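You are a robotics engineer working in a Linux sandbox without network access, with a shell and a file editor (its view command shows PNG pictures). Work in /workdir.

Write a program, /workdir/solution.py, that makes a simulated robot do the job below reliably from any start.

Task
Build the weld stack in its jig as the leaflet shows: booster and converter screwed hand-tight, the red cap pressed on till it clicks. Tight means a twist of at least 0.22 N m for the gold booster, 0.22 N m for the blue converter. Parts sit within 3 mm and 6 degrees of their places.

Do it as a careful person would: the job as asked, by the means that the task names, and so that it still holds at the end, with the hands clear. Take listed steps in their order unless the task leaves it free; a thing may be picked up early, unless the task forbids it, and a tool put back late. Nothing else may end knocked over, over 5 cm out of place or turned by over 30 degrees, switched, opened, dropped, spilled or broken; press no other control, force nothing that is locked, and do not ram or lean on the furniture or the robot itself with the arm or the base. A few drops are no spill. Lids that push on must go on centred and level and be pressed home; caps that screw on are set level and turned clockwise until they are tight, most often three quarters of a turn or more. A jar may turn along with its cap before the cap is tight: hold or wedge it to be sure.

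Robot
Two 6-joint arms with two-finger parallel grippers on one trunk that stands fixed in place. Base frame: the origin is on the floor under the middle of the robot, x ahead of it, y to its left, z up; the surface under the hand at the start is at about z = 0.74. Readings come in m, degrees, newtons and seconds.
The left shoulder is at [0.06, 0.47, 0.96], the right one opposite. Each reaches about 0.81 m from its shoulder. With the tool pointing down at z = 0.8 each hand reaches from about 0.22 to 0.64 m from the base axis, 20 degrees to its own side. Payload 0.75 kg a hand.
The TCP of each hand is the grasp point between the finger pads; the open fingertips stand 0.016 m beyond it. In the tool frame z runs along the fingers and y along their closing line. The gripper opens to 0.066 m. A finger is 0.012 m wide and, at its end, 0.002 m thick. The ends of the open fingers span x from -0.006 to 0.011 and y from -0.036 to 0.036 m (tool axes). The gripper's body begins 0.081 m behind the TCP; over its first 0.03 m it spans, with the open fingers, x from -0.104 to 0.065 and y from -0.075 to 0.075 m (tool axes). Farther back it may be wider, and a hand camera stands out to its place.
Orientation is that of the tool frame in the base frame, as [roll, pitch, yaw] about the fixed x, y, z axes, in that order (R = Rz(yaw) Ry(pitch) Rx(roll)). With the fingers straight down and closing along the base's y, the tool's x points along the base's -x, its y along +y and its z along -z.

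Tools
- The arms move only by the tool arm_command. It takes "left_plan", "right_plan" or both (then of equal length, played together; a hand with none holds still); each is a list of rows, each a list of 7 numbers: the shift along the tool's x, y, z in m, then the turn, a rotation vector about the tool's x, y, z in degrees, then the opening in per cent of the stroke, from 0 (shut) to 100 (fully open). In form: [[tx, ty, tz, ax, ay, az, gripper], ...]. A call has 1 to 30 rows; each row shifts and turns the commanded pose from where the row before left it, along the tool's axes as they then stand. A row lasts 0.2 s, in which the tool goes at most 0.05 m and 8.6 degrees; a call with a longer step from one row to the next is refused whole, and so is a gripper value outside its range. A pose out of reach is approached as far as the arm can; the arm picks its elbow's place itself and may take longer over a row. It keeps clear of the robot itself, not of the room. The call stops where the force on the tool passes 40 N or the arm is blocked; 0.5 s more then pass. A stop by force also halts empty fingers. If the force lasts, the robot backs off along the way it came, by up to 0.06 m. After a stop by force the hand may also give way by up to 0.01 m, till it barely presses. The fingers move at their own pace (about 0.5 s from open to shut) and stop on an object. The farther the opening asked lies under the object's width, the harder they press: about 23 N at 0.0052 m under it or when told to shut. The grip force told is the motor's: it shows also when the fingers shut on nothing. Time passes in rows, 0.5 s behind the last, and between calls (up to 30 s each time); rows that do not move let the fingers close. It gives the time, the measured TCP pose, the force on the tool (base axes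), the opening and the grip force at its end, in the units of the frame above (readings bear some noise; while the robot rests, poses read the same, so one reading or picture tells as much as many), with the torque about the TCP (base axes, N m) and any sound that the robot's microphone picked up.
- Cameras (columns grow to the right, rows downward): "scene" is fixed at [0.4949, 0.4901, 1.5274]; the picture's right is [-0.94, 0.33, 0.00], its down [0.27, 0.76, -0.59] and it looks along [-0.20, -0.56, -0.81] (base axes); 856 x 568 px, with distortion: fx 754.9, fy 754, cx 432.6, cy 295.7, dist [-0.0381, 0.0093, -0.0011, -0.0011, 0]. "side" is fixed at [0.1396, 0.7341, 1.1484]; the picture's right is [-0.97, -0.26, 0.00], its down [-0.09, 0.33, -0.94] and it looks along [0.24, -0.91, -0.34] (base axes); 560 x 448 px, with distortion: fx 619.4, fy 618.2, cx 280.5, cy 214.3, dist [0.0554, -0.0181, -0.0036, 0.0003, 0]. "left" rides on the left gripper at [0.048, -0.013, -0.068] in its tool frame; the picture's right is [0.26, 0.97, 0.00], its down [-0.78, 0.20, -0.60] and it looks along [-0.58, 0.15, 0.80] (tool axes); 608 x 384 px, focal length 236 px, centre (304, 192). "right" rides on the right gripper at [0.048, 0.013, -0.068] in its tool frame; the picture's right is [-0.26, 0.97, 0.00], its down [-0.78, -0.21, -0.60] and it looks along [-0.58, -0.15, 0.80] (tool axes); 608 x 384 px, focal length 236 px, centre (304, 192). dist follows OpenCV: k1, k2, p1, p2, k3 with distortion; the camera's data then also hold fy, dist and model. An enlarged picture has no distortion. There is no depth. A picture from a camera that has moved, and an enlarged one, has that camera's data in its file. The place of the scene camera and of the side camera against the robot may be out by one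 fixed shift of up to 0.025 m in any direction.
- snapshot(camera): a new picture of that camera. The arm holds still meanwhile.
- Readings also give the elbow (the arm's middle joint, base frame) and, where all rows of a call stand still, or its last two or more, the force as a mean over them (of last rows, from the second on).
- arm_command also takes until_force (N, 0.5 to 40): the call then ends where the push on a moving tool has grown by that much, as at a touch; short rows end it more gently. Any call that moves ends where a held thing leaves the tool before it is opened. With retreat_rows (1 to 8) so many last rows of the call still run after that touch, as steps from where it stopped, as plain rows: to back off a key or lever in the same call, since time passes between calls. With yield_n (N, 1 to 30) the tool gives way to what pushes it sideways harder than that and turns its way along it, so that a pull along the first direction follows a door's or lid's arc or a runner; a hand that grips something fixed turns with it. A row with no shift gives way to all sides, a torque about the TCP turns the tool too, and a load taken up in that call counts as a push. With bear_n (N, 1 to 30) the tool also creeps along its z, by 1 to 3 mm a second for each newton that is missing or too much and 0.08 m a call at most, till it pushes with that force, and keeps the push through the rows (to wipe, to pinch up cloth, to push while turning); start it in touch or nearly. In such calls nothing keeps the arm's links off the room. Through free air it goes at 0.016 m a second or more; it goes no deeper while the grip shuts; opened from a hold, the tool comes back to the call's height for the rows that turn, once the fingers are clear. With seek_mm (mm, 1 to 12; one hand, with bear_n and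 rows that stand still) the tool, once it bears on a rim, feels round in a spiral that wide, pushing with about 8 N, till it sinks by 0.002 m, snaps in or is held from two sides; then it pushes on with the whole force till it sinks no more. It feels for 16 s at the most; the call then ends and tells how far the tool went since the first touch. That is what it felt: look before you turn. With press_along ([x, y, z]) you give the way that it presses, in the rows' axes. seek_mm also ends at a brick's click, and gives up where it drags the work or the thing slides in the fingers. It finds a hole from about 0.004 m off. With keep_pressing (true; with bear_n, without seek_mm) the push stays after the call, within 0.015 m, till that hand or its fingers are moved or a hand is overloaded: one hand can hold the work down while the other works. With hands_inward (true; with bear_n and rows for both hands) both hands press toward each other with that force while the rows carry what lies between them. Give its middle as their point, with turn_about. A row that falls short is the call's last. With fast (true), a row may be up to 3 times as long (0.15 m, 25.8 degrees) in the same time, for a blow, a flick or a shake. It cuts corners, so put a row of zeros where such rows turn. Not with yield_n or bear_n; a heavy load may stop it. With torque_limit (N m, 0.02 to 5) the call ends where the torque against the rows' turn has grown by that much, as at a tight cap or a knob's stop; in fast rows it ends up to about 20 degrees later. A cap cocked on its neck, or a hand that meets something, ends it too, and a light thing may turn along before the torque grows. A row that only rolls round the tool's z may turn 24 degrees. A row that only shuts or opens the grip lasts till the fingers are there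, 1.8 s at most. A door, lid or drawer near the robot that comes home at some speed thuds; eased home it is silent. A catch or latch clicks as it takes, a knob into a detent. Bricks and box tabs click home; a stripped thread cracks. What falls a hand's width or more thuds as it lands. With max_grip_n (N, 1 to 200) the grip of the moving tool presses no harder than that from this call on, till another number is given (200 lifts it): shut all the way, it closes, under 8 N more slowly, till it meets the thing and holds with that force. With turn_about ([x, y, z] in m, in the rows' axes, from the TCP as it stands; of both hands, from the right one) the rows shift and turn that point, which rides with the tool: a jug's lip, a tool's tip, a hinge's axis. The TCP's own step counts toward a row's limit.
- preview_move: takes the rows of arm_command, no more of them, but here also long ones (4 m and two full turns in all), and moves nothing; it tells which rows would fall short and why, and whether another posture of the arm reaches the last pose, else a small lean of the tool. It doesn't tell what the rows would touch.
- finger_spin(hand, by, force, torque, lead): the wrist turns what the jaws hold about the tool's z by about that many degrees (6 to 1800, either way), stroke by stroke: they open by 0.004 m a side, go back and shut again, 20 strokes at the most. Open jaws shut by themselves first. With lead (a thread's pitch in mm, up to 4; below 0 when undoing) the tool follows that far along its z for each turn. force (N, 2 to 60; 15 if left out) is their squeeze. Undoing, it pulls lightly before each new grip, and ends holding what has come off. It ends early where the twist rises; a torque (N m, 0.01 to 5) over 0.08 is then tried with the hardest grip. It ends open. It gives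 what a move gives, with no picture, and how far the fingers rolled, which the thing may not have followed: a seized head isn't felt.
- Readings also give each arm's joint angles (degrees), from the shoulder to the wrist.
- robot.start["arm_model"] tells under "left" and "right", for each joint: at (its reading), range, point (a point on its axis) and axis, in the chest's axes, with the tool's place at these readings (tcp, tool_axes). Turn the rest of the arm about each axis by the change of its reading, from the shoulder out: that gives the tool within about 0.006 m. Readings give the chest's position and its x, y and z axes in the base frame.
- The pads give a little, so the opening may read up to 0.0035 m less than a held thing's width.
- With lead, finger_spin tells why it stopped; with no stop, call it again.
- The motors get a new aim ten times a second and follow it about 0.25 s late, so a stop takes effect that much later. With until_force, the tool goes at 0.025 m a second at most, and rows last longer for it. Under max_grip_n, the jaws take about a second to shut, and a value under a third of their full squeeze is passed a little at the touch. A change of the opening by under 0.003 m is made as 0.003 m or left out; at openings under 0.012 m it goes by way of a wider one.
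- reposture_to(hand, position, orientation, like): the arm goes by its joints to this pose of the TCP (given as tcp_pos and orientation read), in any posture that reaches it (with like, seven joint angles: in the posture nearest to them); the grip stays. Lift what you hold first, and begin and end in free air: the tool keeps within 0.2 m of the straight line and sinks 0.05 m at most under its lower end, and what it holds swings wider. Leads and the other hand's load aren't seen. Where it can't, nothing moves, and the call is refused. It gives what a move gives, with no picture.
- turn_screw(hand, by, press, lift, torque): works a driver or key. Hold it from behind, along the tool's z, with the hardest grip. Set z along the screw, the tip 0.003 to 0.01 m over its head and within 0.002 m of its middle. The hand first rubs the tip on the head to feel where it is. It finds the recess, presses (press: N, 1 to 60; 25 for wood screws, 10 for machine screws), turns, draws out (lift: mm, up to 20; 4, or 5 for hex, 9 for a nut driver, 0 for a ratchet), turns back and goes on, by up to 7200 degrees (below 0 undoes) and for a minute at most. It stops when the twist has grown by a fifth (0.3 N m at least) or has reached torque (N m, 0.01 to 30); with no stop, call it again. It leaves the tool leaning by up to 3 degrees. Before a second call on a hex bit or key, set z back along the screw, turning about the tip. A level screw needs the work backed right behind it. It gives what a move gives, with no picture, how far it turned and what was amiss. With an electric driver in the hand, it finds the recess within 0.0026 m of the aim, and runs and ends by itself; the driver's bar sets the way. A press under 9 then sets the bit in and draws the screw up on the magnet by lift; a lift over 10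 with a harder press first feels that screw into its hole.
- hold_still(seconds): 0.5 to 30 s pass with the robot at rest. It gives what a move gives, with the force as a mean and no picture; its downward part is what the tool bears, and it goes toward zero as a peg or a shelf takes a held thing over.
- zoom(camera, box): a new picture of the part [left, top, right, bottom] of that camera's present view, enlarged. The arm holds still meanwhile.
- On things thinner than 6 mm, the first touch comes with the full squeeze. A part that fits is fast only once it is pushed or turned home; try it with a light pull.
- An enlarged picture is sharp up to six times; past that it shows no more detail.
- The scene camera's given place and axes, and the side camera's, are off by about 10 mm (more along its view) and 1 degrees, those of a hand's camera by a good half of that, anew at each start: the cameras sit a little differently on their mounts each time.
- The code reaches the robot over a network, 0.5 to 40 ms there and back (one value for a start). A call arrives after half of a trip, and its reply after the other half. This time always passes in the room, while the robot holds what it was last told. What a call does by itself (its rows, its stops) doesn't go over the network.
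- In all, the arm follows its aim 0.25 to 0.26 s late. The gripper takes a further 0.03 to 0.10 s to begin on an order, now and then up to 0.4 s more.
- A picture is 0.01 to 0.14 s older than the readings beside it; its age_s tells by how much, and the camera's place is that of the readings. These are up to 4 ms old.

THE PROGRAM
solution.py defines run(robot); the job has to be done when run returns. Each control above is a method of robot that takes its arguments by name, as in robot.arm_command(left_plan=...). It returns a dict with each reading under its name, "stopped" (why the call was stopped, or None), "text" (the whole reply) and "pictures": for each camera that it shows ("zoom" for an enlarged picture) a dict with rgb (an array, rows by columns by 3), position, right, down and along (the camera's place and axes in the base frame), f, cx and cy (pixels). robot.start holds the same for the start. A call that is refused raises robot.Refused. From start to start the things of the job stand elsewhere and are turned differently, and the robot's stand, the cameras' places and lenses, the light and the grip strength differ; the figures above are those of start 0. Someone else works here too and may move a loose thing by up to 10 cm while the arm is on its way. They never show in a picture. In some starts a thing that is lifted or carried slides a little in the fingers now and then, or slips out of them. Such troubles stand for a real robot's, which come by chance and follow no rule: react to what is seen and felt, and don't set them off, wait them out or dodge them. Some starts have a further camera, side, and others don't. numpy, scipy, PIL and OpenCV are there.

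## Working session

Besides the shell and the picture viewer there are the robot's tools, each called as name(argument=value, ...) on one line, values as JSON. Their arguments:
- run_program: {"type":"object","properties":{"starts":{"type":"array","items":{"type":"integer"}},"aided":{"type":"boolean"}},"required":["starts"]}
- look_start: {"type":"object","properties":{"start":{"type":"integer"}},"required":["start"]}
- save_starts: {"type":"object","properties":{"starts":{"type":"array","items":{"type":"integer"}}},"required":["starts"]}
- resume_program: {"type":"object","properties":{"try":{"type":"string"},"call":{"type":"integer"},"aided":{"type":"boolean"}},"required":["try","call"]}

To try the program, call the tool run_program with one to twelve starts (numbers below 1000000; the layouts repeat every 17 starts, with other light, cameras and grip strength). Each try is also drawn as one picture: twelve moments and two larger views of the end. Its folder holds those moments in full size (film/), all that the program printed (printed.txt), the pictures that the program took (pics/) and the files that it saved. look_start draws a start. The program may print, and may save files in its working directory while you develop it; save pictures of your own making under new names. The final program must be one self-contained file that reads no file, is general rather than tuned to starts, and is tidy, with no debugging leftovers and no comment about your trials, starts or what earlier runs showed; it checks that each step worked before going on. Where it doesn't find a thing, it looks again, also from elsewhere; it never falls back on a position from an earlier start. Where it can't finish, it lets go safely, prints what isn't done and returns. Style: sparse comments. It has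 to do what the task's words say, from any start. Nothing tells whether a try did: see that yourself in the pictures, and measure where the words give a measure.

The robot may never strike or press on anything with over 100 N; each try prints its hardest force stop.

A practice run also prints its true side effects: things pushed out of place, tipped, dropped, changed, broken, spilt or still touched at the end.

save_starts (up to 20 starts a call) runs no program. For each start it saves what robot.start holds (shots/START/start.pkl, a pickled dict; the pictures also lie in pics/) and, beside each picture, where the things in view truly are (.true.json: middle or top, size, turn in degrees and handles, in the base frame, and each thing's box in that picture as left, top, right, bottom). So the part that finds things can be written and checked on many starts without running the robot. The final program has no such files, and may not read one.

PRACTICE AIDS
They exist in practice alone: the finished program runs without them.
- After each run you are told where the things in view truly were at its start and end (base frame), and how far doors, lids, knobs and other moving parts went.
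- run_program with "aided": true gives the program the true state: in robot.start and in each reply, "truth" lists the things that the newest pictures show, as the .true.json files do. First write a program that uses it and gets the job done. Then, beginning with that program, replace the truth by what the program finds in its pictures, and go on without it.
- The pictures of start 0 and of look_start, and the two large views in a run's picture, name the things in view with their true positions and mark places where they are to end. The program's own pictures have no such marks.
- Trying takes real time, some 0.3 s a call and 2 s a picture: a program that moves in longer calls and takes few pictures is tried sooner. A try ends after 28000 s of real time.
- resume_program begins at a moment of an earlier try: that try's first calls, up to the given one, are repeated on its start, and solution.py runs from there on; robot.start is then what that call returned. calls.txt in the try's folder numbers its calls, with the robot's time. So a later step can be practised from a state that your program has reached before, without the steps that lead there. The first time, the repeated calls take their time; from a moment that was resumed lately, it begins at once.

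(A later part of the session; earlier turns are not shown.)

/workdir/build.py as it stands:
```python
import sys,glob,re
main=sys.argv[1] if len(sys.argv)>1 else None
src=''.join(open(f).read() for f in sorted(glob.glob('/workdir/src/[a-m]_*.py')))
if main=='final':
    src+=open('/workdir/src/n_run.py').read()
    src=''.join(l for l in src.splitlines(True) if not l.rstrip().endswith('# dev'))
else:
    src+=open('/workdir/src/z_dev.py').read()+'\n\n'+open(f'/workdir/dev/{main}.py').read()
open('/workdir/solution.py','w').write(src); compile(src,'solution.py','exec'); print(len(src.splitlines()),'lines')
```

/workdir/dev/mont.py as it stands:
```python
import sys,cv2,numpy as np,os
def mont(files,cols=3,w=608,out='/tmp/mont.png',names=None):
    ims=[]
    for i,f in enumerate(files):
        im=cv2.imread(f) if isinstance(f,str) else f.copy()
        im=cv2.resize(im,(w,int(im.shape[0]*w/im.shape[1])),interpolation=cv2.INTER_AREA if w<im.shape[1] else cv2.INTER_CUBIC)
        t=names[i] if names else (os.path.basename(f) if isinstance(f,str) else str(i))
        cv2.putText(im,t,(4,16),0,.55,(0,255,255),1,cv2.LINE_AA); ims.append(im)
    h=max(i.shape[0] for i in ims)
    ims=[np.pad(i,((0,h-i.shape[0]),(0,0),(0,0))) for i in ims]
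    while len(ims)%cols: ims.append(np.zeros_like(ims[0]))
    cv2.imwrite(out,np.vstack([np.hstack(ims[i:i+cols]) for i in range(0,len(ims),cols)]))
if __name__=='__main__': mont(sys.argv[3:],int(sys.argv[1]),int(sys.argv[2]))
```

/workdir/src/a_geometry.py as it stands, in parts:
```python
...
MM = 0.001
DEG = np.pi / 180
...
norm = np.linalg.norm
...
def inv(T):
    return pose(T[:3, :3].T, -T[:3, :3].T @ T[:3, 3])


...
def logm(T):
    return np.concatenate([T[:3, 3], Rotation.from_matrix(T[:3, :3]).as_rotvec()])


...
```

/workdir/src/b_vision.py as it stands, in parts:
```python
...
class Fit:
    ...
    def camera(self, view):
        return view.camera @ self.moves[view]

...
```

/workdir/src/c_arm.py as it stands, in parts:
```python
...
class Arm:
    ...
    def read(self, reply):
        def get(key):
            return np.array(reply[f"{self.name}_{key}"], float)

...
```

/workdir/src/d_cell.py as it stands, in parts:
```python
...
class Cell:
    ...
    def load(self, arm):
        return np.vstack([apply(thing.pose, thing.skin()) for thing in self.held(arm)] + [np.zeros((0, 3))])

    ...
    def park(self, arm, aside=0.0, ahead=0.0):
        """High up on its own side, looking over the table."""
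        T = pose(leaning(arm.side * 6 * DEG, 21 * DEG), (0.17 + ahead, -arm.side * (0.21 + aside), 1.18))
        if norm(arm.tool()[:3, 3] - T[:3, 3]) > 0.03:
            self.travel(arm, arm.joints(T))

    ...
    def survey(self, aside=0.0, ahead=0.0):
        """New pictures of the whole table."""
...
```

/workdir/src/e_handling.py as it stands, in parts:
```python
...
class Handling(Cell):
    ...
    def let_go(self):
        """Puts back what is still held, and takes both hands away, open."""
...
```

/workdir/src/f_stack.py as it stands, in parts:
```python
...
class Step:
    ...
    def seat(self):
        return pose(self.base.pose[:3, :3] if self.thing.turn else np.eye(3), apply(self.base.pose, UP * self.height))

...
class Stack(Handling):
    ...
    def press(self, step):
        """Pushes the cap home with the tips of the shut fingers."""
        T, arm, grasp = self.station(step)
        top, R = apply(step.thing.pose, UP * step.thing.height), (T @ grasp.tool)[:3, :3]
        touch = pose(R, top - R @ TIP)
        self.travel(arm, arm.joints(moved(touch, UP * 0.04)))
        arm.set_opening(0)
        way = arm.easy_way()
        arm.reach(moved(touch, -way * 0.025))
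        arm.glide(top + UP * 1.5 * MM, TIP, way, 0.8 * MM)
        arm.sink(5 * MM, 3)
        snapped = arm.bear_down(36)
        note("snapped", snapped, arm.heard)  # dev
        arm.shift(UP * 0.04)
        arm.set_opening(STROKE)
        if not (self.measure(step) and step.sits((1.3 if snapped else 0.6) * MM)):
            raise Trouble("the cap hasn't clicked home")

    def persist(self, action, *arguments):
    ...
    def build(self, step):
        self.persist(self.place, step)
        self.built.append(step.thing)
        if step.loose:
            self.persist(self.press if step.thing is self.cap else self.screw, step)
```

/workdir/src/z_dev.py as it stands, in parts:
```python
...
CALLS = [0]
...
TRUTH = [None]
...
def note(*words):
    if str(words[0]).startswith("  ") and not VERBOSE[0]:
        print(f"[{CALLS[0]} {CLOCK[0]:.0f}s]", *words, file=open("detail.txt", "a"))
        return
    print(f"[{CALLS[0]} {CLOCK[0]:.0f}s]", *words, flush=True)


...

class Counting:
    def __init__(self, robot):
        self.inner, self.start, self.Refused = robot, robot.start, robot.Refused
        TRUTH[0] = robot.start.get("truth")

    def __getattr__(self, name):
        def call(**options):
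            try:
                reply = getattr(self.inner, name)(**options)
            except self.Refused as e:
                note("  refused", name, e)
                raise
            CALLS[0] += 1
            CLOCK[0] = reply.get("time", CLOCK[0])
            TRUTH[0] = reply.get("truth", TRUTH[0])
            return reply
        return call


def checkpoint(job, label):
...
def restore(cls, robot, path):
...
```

```bash
cd /workdir && sed -i 's/(1.3 if snapped else 0.6) \* MM/(0.9 if snapped else 0.5) * MM/' src/f_stack.py && cat > src/n_run.py <<'EOF'


def run(robot):
    job = Stack(robot)
    steps = job.steps()
    try:
        job.persist(job.calibrate)
        while steps:
            job.build(steps[0])
            steps.pop(0)
        print("The stack is built.")
    except (Trouble, robot.Refused):
        print("Not done:", ", ".join(step.thing.name for step in steps))
    for arm in job.arms:
        try:
            job.let_go()
            job.park(arm)
        except (Trouble, robot.Refused) as trouble:
            print(f"The {arm.name} arm isn't parked: {trouble}")
EOF
cat > dev/full.py <<'EOF'
RESUME=None
def run(robot):
    t0=time.process_time(); w0=time.time()
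    if RESUME:
        job=restore(Stack,Counting(robot),RESUME)
    else:
        job=Stack(Counting(robot))
        job.persist(job.calibrate)
        for arm in job.arms: note(arm.name,(arm.calibration[:6]/DEG).round(2),(arm.calibration[6:9]/MM).round(1),(arm.calibration[9:12]/DEG).round(2),(arm.calibration[12:]/MM).round(1))
        note('chi',[round(float(norm(w@logm(inv(seen)@(arm.seat() if q is None else inv(job.jig.pose)@arm.camera(q))))),1) for arm,q,seen,w in job.sightings])
        job.done=0; checkpoint(job,'calibrated')
    try:
        for k,step in enumerate(job.steps()):
            if job.done<=2*k:
                job.persist(job.place,step); job.built.append(step.thing); job.done=2*k+1; checkpoint(job,step.thing.name+' placed')
            if step.loose and job.done<=2*k+1:
                job.persist(job.press if step.thing is job.cap else job.screw, step); job.done=2*k+2; checkpoint(job,step.thing.name+' fast')
        print('RESULT built')
    except Trouble as e:
        print('RESULT failed',e)
    job.let_go()
    for arm in job.arms: job.park(arm)
    print('cpu %.0f wall %.0f'%(time.process_time()-t0,time.time()-w0))
EOF
python3 - <<'EOF'
p='/workdir/src/z_dev.py'
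s=open(p).read()
s=s.replace('''            TRUTH[0] = reply.get("truth", TRUTH[0])
''','''            TRUTH[0] = reply.get("truth", TRUTH[0])
            log_truth(reply)
''')
s=s.replace('''class Counting:''','''LAST = {}


def log_truth(reply):
    if reply.get("heard"):
        note("HEARD", reply["heard"])
    truth = reply.get("truth") or []
    if isinstance(truth, dict):
        truth = truth.get("things", [])
    for t in truth:
        key = (t["name"], tuple(t["centre"]), t.get("yaw"), t.get("tilt"))
        if key not in LAST:
            LAST[key] = 1
            print(f"[{CALLS[0]}]", *key, file=open("truth.txt", "a"))


class Counting:''')
open(p,'w').write(s)
EOF
python3 -c "
import json;print(json.load(open('/workdir/shots/1/pics/000_scene.true.json')))" | cut -c1-900; python3 build.py full
```

```text
{'time_s': 0.0, 'things': [{'name': 'silver horn', 'centre': [0.443, 0.291, 0.778], 'size': [0.056, 0.042, 0.077], 'yaw': 54.0, 'tilt': 0, 'foot_top_z': [0.74, 0.817], 'box': [332, 451, 395, 522]}, {'name': 'copper washer', 'centre': [0.536, 0.268, 0.756], 'size': [0.03, 0.03, 0.002], 'yaw': -88.0, 'tilt': 0, 'foot_top_z': [0.755, 0.757], 'box': [294, 440, 319, 463]}, {'name': 'black mounting ring', 'centre': [0.406, -0.009, 0.747], 'size': [0.054, 0.054, 0.014], 'yaw': -139.0, 'tilt': 0, 'foot_top_z': [0.74, 0.754], 'box': [467, 315, 505, 349]}, {'name': 'copper washer', 'centre': [0.538, 0.21, 0.756], 'size': [0.03, 0.03, 0.002], 'yaw': -88.0, 'tilt': 0, 'foot_top_z': [0.755, 0.757], 'box': [317, 404, 340, 424]}, {'name': 'gold booster', 'centre': [0.503, -0.21, 0.761], 'size': [0.046, 0.046, 0.077], 'yaw': -4.0, 'tilt': 101, 'foot_top_z': [0.731, 0.791], 'box': [451, 212, 495, 240]}, 
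1729 lines
```

run_program(starts=[1,2,3,4], aided=true)

```text
start 1: the program crashed; ended at 215 s after 173 calls; force stops 0; side effects: none; picture: runs/040_start1/film.png
truly, at the start (base frame, m): silver horn middle [0.443, 0.291, 0.778], turned 54.0 degrees; copper washer middle [0.536, 0.268, 0.756], turned -88.0 degrees; black mounting ring middle [0.406, -0.009, 0.747], turned -139.0 degrees; copper washer middle [0.538, 0.21, 0.756], turned -88.0 degrees; gold booster middle [0.503, -0.21, 0.761], turned -4.0 degrees; blue converter middle [0.575, 0.137, 0.761], turned 62.0 degrees; red dust cap middle [0.455, -0.106, 0.748], turned -8.0 degrees; washer holder middle [0.537, 0.239, 0.749], turned -88.0 degrees
truly, at the end (base frame, m): silver horn middle [0.443, 0.291, 0.778], turned 54.0 degrees; copper washer middle [0.536, 0.268, 0.756], turned -88.0 degrees; black mounting ring middle [0.406, -0.009, 0.747], turned -139.0 degrees; copper washer middle [0.538, 0.21, 0.756], turned -88.0 degrees; gold booster middle [0.503, -0.21, 0.761], turned -4.0 degrees; blue converter middle [0.575, 0.137, 0.761], turned 62.0 degrees; red dust cap middle [0.455, -0.106, 0.748], turned -8.0 degrees; washer holder middle [0.537, 0.239, 0.749], turned -88.0 degrees
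8 15s] jig | jig 0.80
[21 18s] jig | jig 0.79
[24 22s] jig | jig 0.82
[27 24s] jig | jig 0.81
[30 28s] jig | jig 0.77
[34 33s] jig | jig 0.80
[37 37s] jig | jig 0.81
[40 40s] jig | jig 0.79
[43 45s] jig | jig 0.83
[47 51s] jig | jig 0.79
[50 54s] jig | jig 0.81
[53 57s] jig | jig 0.80
[56 61s] jig | jig 0.82
[60 66s] jig | jig 0.80
[63 70s] jig | jig 0.81
[66 74s] jig | jig 0.79
[69 78s] jig | jig 0.83
[70 81s] right [-1.21  0.03 -0.3   2.06  4.12 -2.65] [-1.  -5.5  4.3] [-0.28  0.16  0.07] [ 2.7 -1.  -0.2]
[70 81s] left [ 0.56  0.02  0.14 -0.09 -1.01 -5.45] [ 0.1 -2.2 -2.4] [-0.47  0.04 -0.16] [-2.7  1.   0.1]
[70 81s] chi [0.5, 0.2, 0.6, 1.2, 1.3, 1.7, 1.7, 1.4, 1.3, 1.0, 0.7, 0.5, 0.9, 0.7, 0.8, 0.7, 0.5, 0.8, 0.8]
[70 81s] CHECKPOINT calibrated 70
[75 83s] scene | jig 0.79
[75 83s] leaflet [ 0.648   0.0576 -0.0933] 135.0
[78 87s] inspect holder colour 0.96 | holder 0.74
[84 92s] inspect ring colour 0.40 | ring 0.34
[88 97s] inspect ring colour 0.80 | ring 0.17
[92 102s] inspect ring colour 0.28 | ring 0.34
[96 108s] inspect ring colour 0.96 | ring 0.22
[100 113s] inspect ring colour 0.96 | ring 0.21
[106 118s] scene | jig 0.80
[109 122s] inspect ring colour 0.96 | ring 0.19
[113 127s] inspect ring colour 0.40 | ring 0.34
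[117 133s] inspect ring colour 0.76 | ring 0.19
[121 138s] inspect ring colour 0.36 | ring 0.31
[125 143s] inspect ring colour 0.96 | ring 0.19
[133 150s] scene | jig 0.79
[136 154s] inspect ring colour 0.64 | ring 0.16
[140 159s] inspect ring colour 0.80 | ring 0.30
Trouble: no free way for the right arm
Trouble: no free way for the right arm
Trouble: no free way for the right arm
Trouble: no free way for the right arm
Trouble: no free way for the right arm
Trouble: no free way for the right arm
Trouble: no free way for the right arm
Trouble: no free way for the right arm
RESULT failed no free way for the right arm
Traceback (most recent call last):
  File "solution.py", line 1728, in run
    for arm in job.arms: job.park(arm)
                         ~~~~~~~~^^^^^
  File "solution.py", line 942, in park
    self.travel(arm, arm.joints(T))
    ~~~~~~~~~~~^^^^^^^^^^^^^^^^^^^^
  File "solution.py", line 901, in travel
    raise Trouble(f"no free way for the {arm.name} arm")
<run_path>.Trouble: no free way for the right arm

start 2: the program ran to its end; ended at 2290 s after 1758 calls; force stops 0; side effects: none; picture: runs/040_start2/film.png
truly, at the start (base frame, m): silver horn middle [0.416, 0.075, 0.778], turned 109.0 degrees; copper washer middle [0.504, 0.105, 0.756], turned -86.0 degrees; black mounting ring middle [0.374, -0.221, 0.747], turned -81.0 degrees; copper washer middle [0.508, 0.047, 0.756], turned -86.0 degrees; gold booster middle [0.331, 0.079, 0.761], turned -19.0 degrees; blue converter middle [0.373, -0.09, 0.761], turned -54.0 degrees; red dust cap middle [0.485, -0.277, 0.748], turned 32.0 degrees; washer holder middle [0.506, 0.076, 0.749], turned -86.0 degrees
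truly, at the end (base frame, m): silver horn middle [0.465, -0.11, 0.789], turned 89.0 degrees; copper washer middle [0.465, -0.11, 0.815], turned -77.0 degrees; black mounting ring middle [0.465, -0.11, 0.856], turned -156.0 degrees; copper washer middle [0.465, -0.11, 0.88], turned -91.0 degrees; gold booster middle [0.465, -0.11, 0.854], turned 47.0 degrees; blue converter middle [0.465, -0.11, 0.918], turned -154.0 degrees; red dust cap middle [0.465, -0.11, 0.954], turned -1.0 degrees
rter | converter 0.72
[1444 1854s] short -2.0 miss [1.3 0.8 2.  0.  0.3 0.1]
[1474 1907s] gauge converter | jig 0.00 converter 0.77 booster 0.67
[1474 1907s] measured [-0.01  0.45  3.64] lean 0.3 [ 0.4647 -0.1136  0.9215]
[1505 1960s] gauge converter | jig 0.00 converter 0.77 booster 0.69
[1505 1960s] measured [-0.03  0.51  2.3 ] lean 0.3 [ 0.4647 -0.1136  0.9202]
[1535 2012s] gauge converter | jig 0.00 converter 0.77 booster 0.69
[1535 2012s] measured [-0.12  0.32  1.12] lean 0.3 [ 0.4647 -0.1138  0.919 ]
[1566 2065s] gauge converter | jig 0.00 converter 0.75 booster 0.67
[1566 2065s] measured [ 0.02  0.36 -0.19] lean 0.2 [ 0.4647 -0.1137  0.9177]
[1569 2068s] stopped stopped in row 3 (right hand): the torque grew by the amount asked; the commanded pose is now the measured one
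[1576 2074s] gauge converter | jig 0.00 converter 0.78 booster 0.67
[1576 2074s] measured [ 0.03  0.44 -0.37] lean 0.2 [ 0.4646 -0.1138  0.9176]
[1608 2099s] twists [0.1  0.11 0.19 0.26 0.21 0.31 0.29 0.36 0.32 0.38 0.39 0.38 0.41 0.41 0.44 0.37 0.43 0.27 0.34 0.34 0.21 0.1  0.18 0.24 0.26 0.27 0.36 0.4  0.55 0.48] idle 0.08
[1617 2111s] gauge converter | jig 0.00 converter 0.73 booster 0.56 ; jig 0.00 converter 0.74 booster 0.63
[1617 2111s] measured [0.12 0.35 0.01] lean 0.3 [ 0.4647 -0.1137  0.918 ]
[1617 2111s] CHECKPOINT converter fast 1617
[1623 2116s] scene | jig 0.73
[1623 2116s] bring cap 1.12 right 18 0
[1627 2121s] before cap | cap 0.62
[1646 2147s] short -0.1 miss [-1.2 -1.2  0.1  0.5 -0.1 -0.2]
[1656 2158s] held cap | jig 0.00 cap 0.59 converter 0.69
[1656 2158s] in hand moved [-1.6 -1.7  0.7 -1.2  3.1  0.4]
[1669 2176s] at [-1.4 -1.6  9.3] [-2.26 -1.89  0.11]
[1674 2180s] held cap | jig 0.00 cap 0.58 converter 0.71
[1674 2180s] in hand moved [-0.   0.3  0.   0.3  0.3 -0.1]
[1688 2199s] at [-0.1 -0.3 10.2] [-0.58 -0.94  0.85]
[1688 2199s] at [-0.1 -0.3 10.2] [-0.58 -0.94  0.85]
[1700 2215s] at [0.8 1.  0.3] [-0.33 -0.88  5.31]
[1700 2215s] at [0.8 1.  0.3] [-0.33 -0.88  5.31]
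[1709 2226s] gauge cap | jig 0.00 cap 0.62 converter 0.74 ; jig 0.00 cap 0.64 converter 0.75
[1709 2226s] measured [ 0.09 -0.13  0.99] lean 0.9 [ 0.4646 -0.1139  0.9546]
[1709 2226s] CHECKPOINT cap placed 1709
[1739 2268s] HEARD snap
[1741 2270s] snapped True snap
[1749 2279s] gauge cap | jig 0.00 cap 0.64 converter 0.74 ; jig 0.00 cap 0.63 converter 0.75
[1749 2279s] measured [ 0.13  0.03 -0.21] lean 0.9 [ 0.4646 -0.1138  0.9534]
[1749 2279s] CHECKPOINT cap fast 1749
RESULT built
cpu 64 wall 1878

start 3: the program crashed; ended at 630 s after 520 calls; force stops 0; side effects: none; picture: runs/040_start3/film.png
truly, at the start (base frame, m): silver horn middle [0.584, -0.058, 0.778], turned -91.0 degrees; copper washer middle [0.477, 0.273, 0.756], turned -110.0 degrees; black mounting ring middle [0.338, 0.213, 0.747], turned 124.0 degrees; copper washer middle [0.456, 0.219, 0.756], turned -110.0 degrees; gold booster middle [0.352, -0.142, 0.761], turned -53.0 degrees; blue converter middle [0.499, -0.2, 0.761], turned 19.0 degrees; red dust cap middle [0.302, -0.235, 0.748], turned -47.0 degrees; washer holder middle [0.467, 0.246, 0.749], turned -110.0 degrees; leaflet middle [0.726, -0.034, 0.873], turned -92.0 degrees
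truly, at the end (base frame, m): silver horn middle [0.584, -0.058, 0.778], turned -91.0 degrees; copper washer middle [0.477, 0.273, 0.756], turned -110.0 degrees; black mounting ring middle [0.338, 0.213, 0.747], turned 124.0 degrees; copper washer middle [0.456, 0.219, 0.756], turned -110.0 degrees; gold booster middle [0.352, -0.142, 0.761], turned -53.0 degrees; blue converter middle [0.499, -0.2, 0.761], turned 19.0 degrees; red dust cap middle [0.302, -0.235, 0.748], turned -47.0 degrees; washer holder middle [0.467, 0.246, 0.749], turned -110.0 degrees
g 0.81
[336 396s] inspect horn colour 0.08 | horn 0.29
[340 402s] inspect horn colour 0.08 | horn 0.25
[344 408s] inspect horn colour 0.66 | horn 0.23
[352 415s] scene | jig 0.80
[355 418s] inspect horn colour 0.04 | horn 0.26
[359 424s] inspect horn colour 0.09 | horn 0.30
[364 430s] inspect horn colour 0.04 | horn 0.26
[373 439s] scene | jig 0.81
[376 443s] inspect horn colour 0.66 | horn 0.28
[380 449s] inspect horn colour 0.04 | horn 0.22
[385 455s] inspect horn colour 0.16 | horn 0.30
[393 462s] scene | jig 0.82
[396 465s] inspect horn colour 0.12 | horn 0.24
[400 471s] inspect horn colour 0.27 | horn 0.28
[404 477s] inspect horn colour 0.95 | horn 0.28
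[408 482s] inspect horn colour 0.04 | horn 0.29
Trouble: the horn isn't to be seen
[418 494s] scene | jig 0.81
[421 498s] inspect ring colour 0.68 | ring 0.24
[425 503s] inspect ring colour 0.00 | ring 0.37
[429 508s] inspect ring colour 0.12 | ring 0.33
[433 514s] inspect ring colour 0.24 | ring 0.29
[437 520s] inspect ring colour 0.76 | ring 0.30
[443 525s] scene | jig 0.81
[446 528s] inspect ring colour 0.68 | ring 0.24
[450 534s] inspect ring colour 0.04 | ring 0.28
[454 539s] inspect ring colour 0.24 | ring 0.32
[458 545s] inspect ring colour 0.24 | ring 0.29
[462 550s] inspect ring colour 0.64 | ring 0.31
[470 557s] scene | jig 0.81
[473 561s] inspect ring colour 0.48 | ring 0.24
[477 567s] inspect ring colour 0.72 | ring 0.24
[481 572s] inspect ring colour 0.00 | ring 0.27
[485 578s] inspect ring colour 0.20 | ring 0.32
[493 585s] scene | jig 0.81
[496 589s] inspect ring colour 0.72 | ring 0.25
[500 595s] inspect ring colour 0.84 | ring 0.23
Trouble: no free way for the right arm
Trouble: no free way for the right arm
Trouble: no free way for the right arm
Trouble: no free way for the right arm
Trouble: no free way for the right arm
RESULT failed no free way for the right arm
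Traceback (most recent call last):
  File "solution.py", line 1728, in run
    for arm in job.arms: job.park(arm)
                         ~~~~~~~~^^^^^
  File "solution.py", line 942, in park
    self.travel(arm, arm.joints(T))
    ~~~~~~~~~~~^^^^^^^^^^^^^^^^^^^^
  File "solution.py", line 901, in travel
    raise Trouble(f"no free way for the {arm.name} arm")
<run_path>.Trouble: no free way for the right arm

start 4: the program ran to its end; ended at 2647 s after 2120 calls; force stops 0; side effects: none; picture: runs/040_start4/film.png
truly, at the start (base frame, m): silver horn middle [0.352, 0.149, 0.778], turned 86.0 degrees; copper washer middle [0.494, 0.27, 0.756], turned -123.0 degrees; black mounting ring middle [0.345, 0.336, 0.747], turned -3.0 degrees; copper washer middle [0.462, 0.222, 0.756], turned -123.0 degrees; gold booster middle [0.586, 0.13, 0.761], turned -3.0 degrees; blue converter middle [0.506, -0.244, 0.761], turned 43.0 degrees; red dust cap middle [0.38, -0.088, 0.748], turned -142.0 degrees; washer holder middle [0.478, 0.246, 0.749], turned -123.0 degrees; leaflet middle [0.74, 0.024, 0.873], turned -88.0 degrees
truly, at the end (base frame, m): silver horn middle [0.515, 0.04, 0.789], turned 91.0 degrees; copper washer middle [0.516, 0.04, 0.815], turned 150.0 degrees; black mounting ring middle [0.345, 0.336, 0.747], turned -3.0 degrees; copper washer middle [0.462, 0.222, 0.756], turned -123.0 degrees; gold booster middle [0.308, 0.081, 0.761], turned -157.0 degrees; blue converter middle [0.506, -0.244, 0.761], turned 43.0 degrees; red dust cap middle [0.38, -0.088, 0.748], turned -142.0 degrees
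[1710 2129s] restage booster 3.66 left -104 0 [0.3346 0.065  0.7685] [-0.8984  0.3886 -0.2045]
[1714 2134s] before booster | booster 0.73
[1730 2156s] short -0.7 miss [ 1.   0.6  0.7 -0.4  0.4 -0.1]
[1738 2164s] held booster | booster 0.67
[1738 2164s] in hand moved [-0.1 -0.7 -1.5  0.4  2.3 -1.4]
[1768 2201s] scene | jig 0.79
[1768 2201s] restage booster 3.66 left -104 0 [0.3346 0.065  0.7685] [-0.8984  0.3886 -0.2045]
[1772 2206s] before booster | booster 0.72
[1788 2227s] short -0.2 miss [ 0.8  0.3  0.2 -0.2  0.4 -0.1]
[1796 2235s] held booster | booster 0.69
[1796 2235s] in hand moved [-0.1 -0.7 -0.8  0.3  1.7 -1.3]
[1825 2272s] scene | jig 0.78
[1825 2272s] restage booster 3.66 left -104 0 [0.3346 0.065  0.7685] [-0.8984  0.3886 -0.2045]
[1829 2277s] before booster | booster 0.75
[1844 2296s] short 0.2 miss [ 1.5  0.8 -0.2  0.   0.6  0. ]
[1852 2305s] held booster | booster 0.68
[1852 2305s] in hand moved [ 0.3 -0.3 -0.3 -0.   0.6  0. ]
Trouble: the booster can't be got into a grasp that reaches the stack
[1887 2352s] scene | jig 0.78
[1887 2352s] restage booster 3.66 left -104 0 [0.3346 0.065  0.7685] [-0.8984  0.3886 -0.2045]
[1891 2356s] before booster | booster 0.73
[1906 2376s] short 0.2 miss [ 1.1  0.4 -0.1 -0.2  0.1  0. ]
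[1914 2384s] held booster | booster 0.68
[1914 2384s] in hand moved [ 0.2 -0.5 -1.2  0.3  1.8 -1.1]
[1946 2425s] scene | jig 0.78
[1946 2425s] restage booster 3.66 left -104 0 [0.3346 0.065  0.7685] [-0.8984  0.3886 -0.2045]
[1950 2430s] before booster | booster 0.75
[1965 2450s] short 0.1 miss [ 1.6  0.9 -0.1 -0.2  0.1 -0.3]
[1973 2458s] held booster | booster 0.69
[1973 2458s] in hand moved [ 0.2 -0.1 -0.4 -0.   0.9  0.1]
[2003 2496s] scene | jig 0.78
[2003 2496s] restage booster 3.66 left -104 0 [0.3346 0.065  0.7685] [-0.8984  0.3886 -0.2045]
[2007 2501s] before booster | booster 0.74
[2022 2521s] short 0.1 miss [ 1.2  0.3 -0.1 -0.1  0.   0.1]
[2030 2530s] held booster | booster 0.69
[2030 2530s] in hand moved [ 0.1 -0.6 -0.7  0.1  0.9 -0.3]
[2061 2569s] scene | jig 0.77
[2061 2569s] restage booster 3.66 left -104 0 [0.3346 0.065  0.7685] [-0.8984  0.3886 -0.2045]
[2065 2574s] before booster | booster 0.75
[2081 2595s] short 0.4 miss [ 0.5  0.  -0.4  0.1  0.  -0.1]
[2089 2603s] held booster | booster 0.69
[2089 2603s] in hand moved [-0.6 -1.  -1.5  0.3  2.2 -1.3]
Trouble: the booster can't be got into a grasp that reaches the stack
RESULT failed the booster can't be got into a grasp that reaches the stack
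cpu 66 wall 1815
```

```bash
cd /workdir && ls runs/040_start1/dbg | tail -20; ls runs/040_start1/pics | head -60 | tr '\n' ' '; python3 dev/mont.py 3 520 $(ls runs/040_start1/dbg/*inspect* | sed -n 2,7p) runs/040_start1/dbg/0075_0_scene.png
```

```text
0060_0_jig.png
0063_0_jig.png
0066_0_jig.png
0069_0_jig.png
0075_0_scene.png
0078_0_inspect.png
0084_0_inspect.png
0088_0_inspect.png
0092_0_inspect.png
0096_0_inspect.png
0100_0_inspect.png
0106_0_scene.png
0109_0_inspect.png
0113_0_inspect.png
0117_0_inspect.png
0121_0_inspect.png
0125_0_inspect.png
0133_0_scene.png
0136_0_inspect.png
0140_0_inspect.png
000_left.json 000_left.png 000_right.json 000_right.png 000_scene.json 000_scene.png 000_side.json 000_side.png 009_zoom.json 009_zoom.png 011_zoom.json 011_zoom.png 013_right.json 013_right.png 017_zoom.json 017_zoom.png 020_zoom.json 020_zoom.png 024_zoom.json 024_zoom.png 027_zoom.json 027_zoom.png 031_zoom.json 031_zoom.png 034_zoom.json 034_zoom.png 039_zoom.json 039_zoom.png 043_zoom.json 043_zoom.png 046_zoom.json 046_zoom.png 050_zoom.json 050_zoom.png 055_zoom.json 055_zoom.png 058_zoom.json 058_zoom.png 062_zoom.json 062_zoom.png 065_zoom.json 065_zoom.png 071_zoom.json 071_zoom.png 075_zoom.json 075_zoom.png 078_zoom.json 078_zoom.png 082_zoom.json 082_zoom.png 085_right.json 085_right.png 088_left.json 088_left.png 089_scene.json 089_scene.png 092_zoom.json 092_zoom.png 096_zoom.json 096_zoom.png 
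```

View /tmp/mont.png

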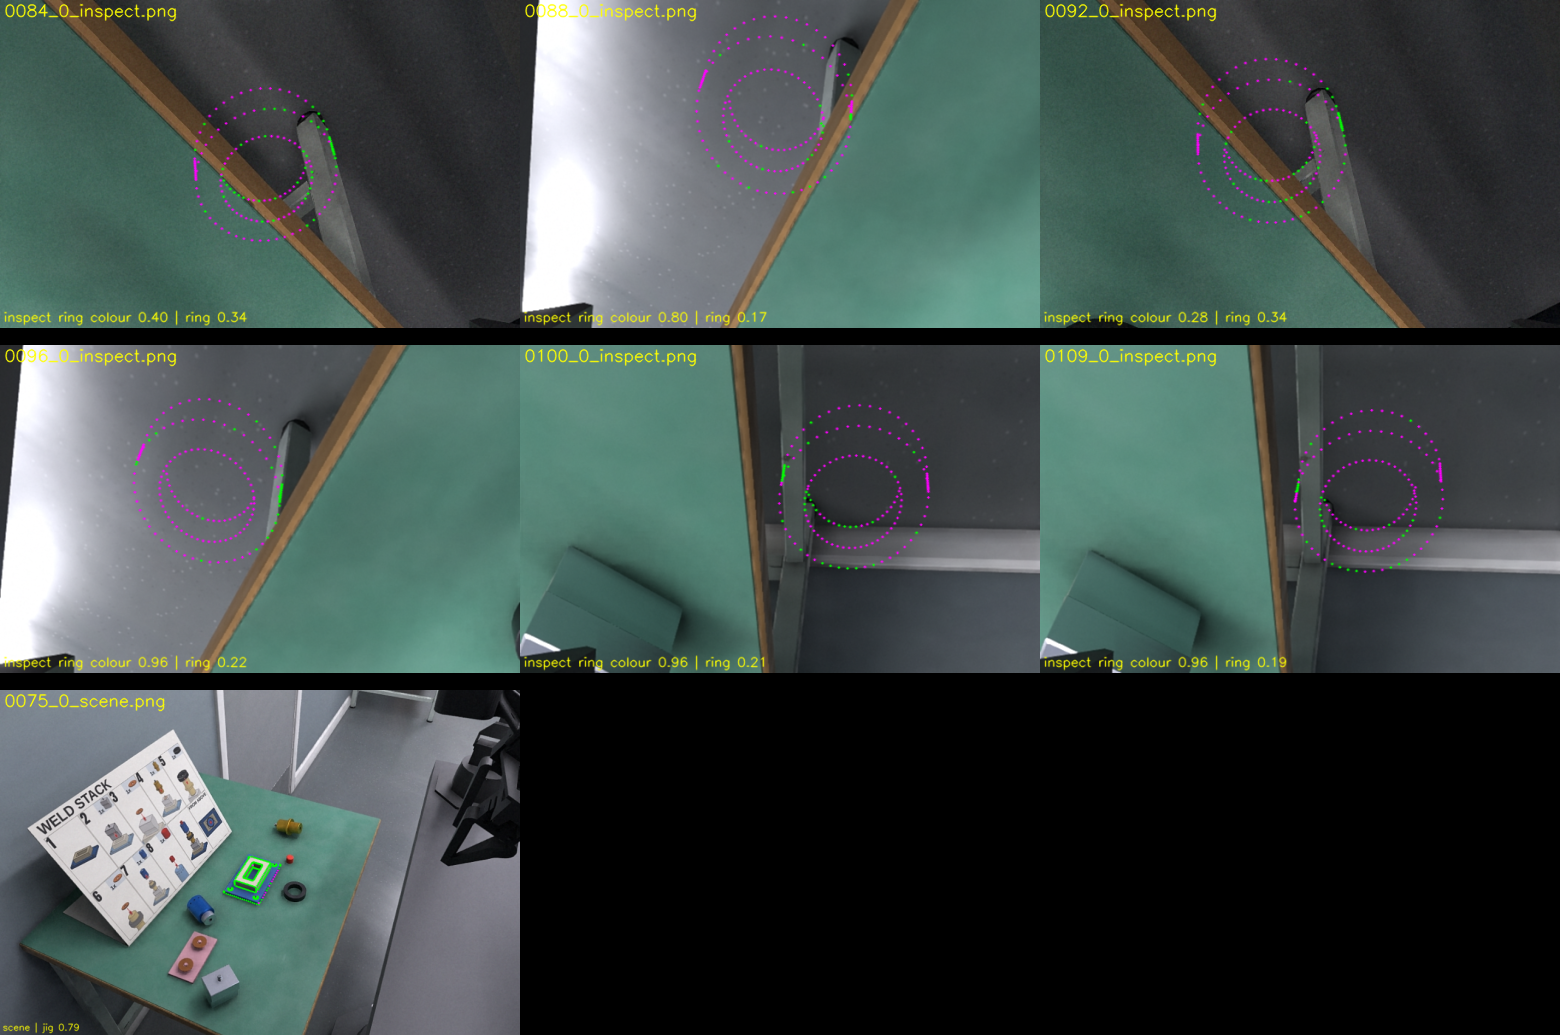

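```bash
cd /workdir && cat > dev/collect.py <<'EOF'
def run(robot):
    job=Stack(Counting(robot))
    job.persist(job.calibrate)
    note('chi',[round(float(norm(w@logm(inv(seen)@(arm.seat() if q is None else inv(job.jig.pose)@arm.camera(q))))),1) for arm,q,seen,w in job.sightings])
    job.surveys=[]
    for where in ((0, 0), (-0.05, 0.12), (0.15, 0.08)):
        job.survey(*where); job.surveys.append(job.overview)
    for s in job.surveys:
        for v in s: v.image=v.image.astype(np.float16); v.grain=v.masks=None
    job.done=0; checkpoint(job,'surveyed')
EOF
python3 build.py collect
```

```text
1716 lines
```

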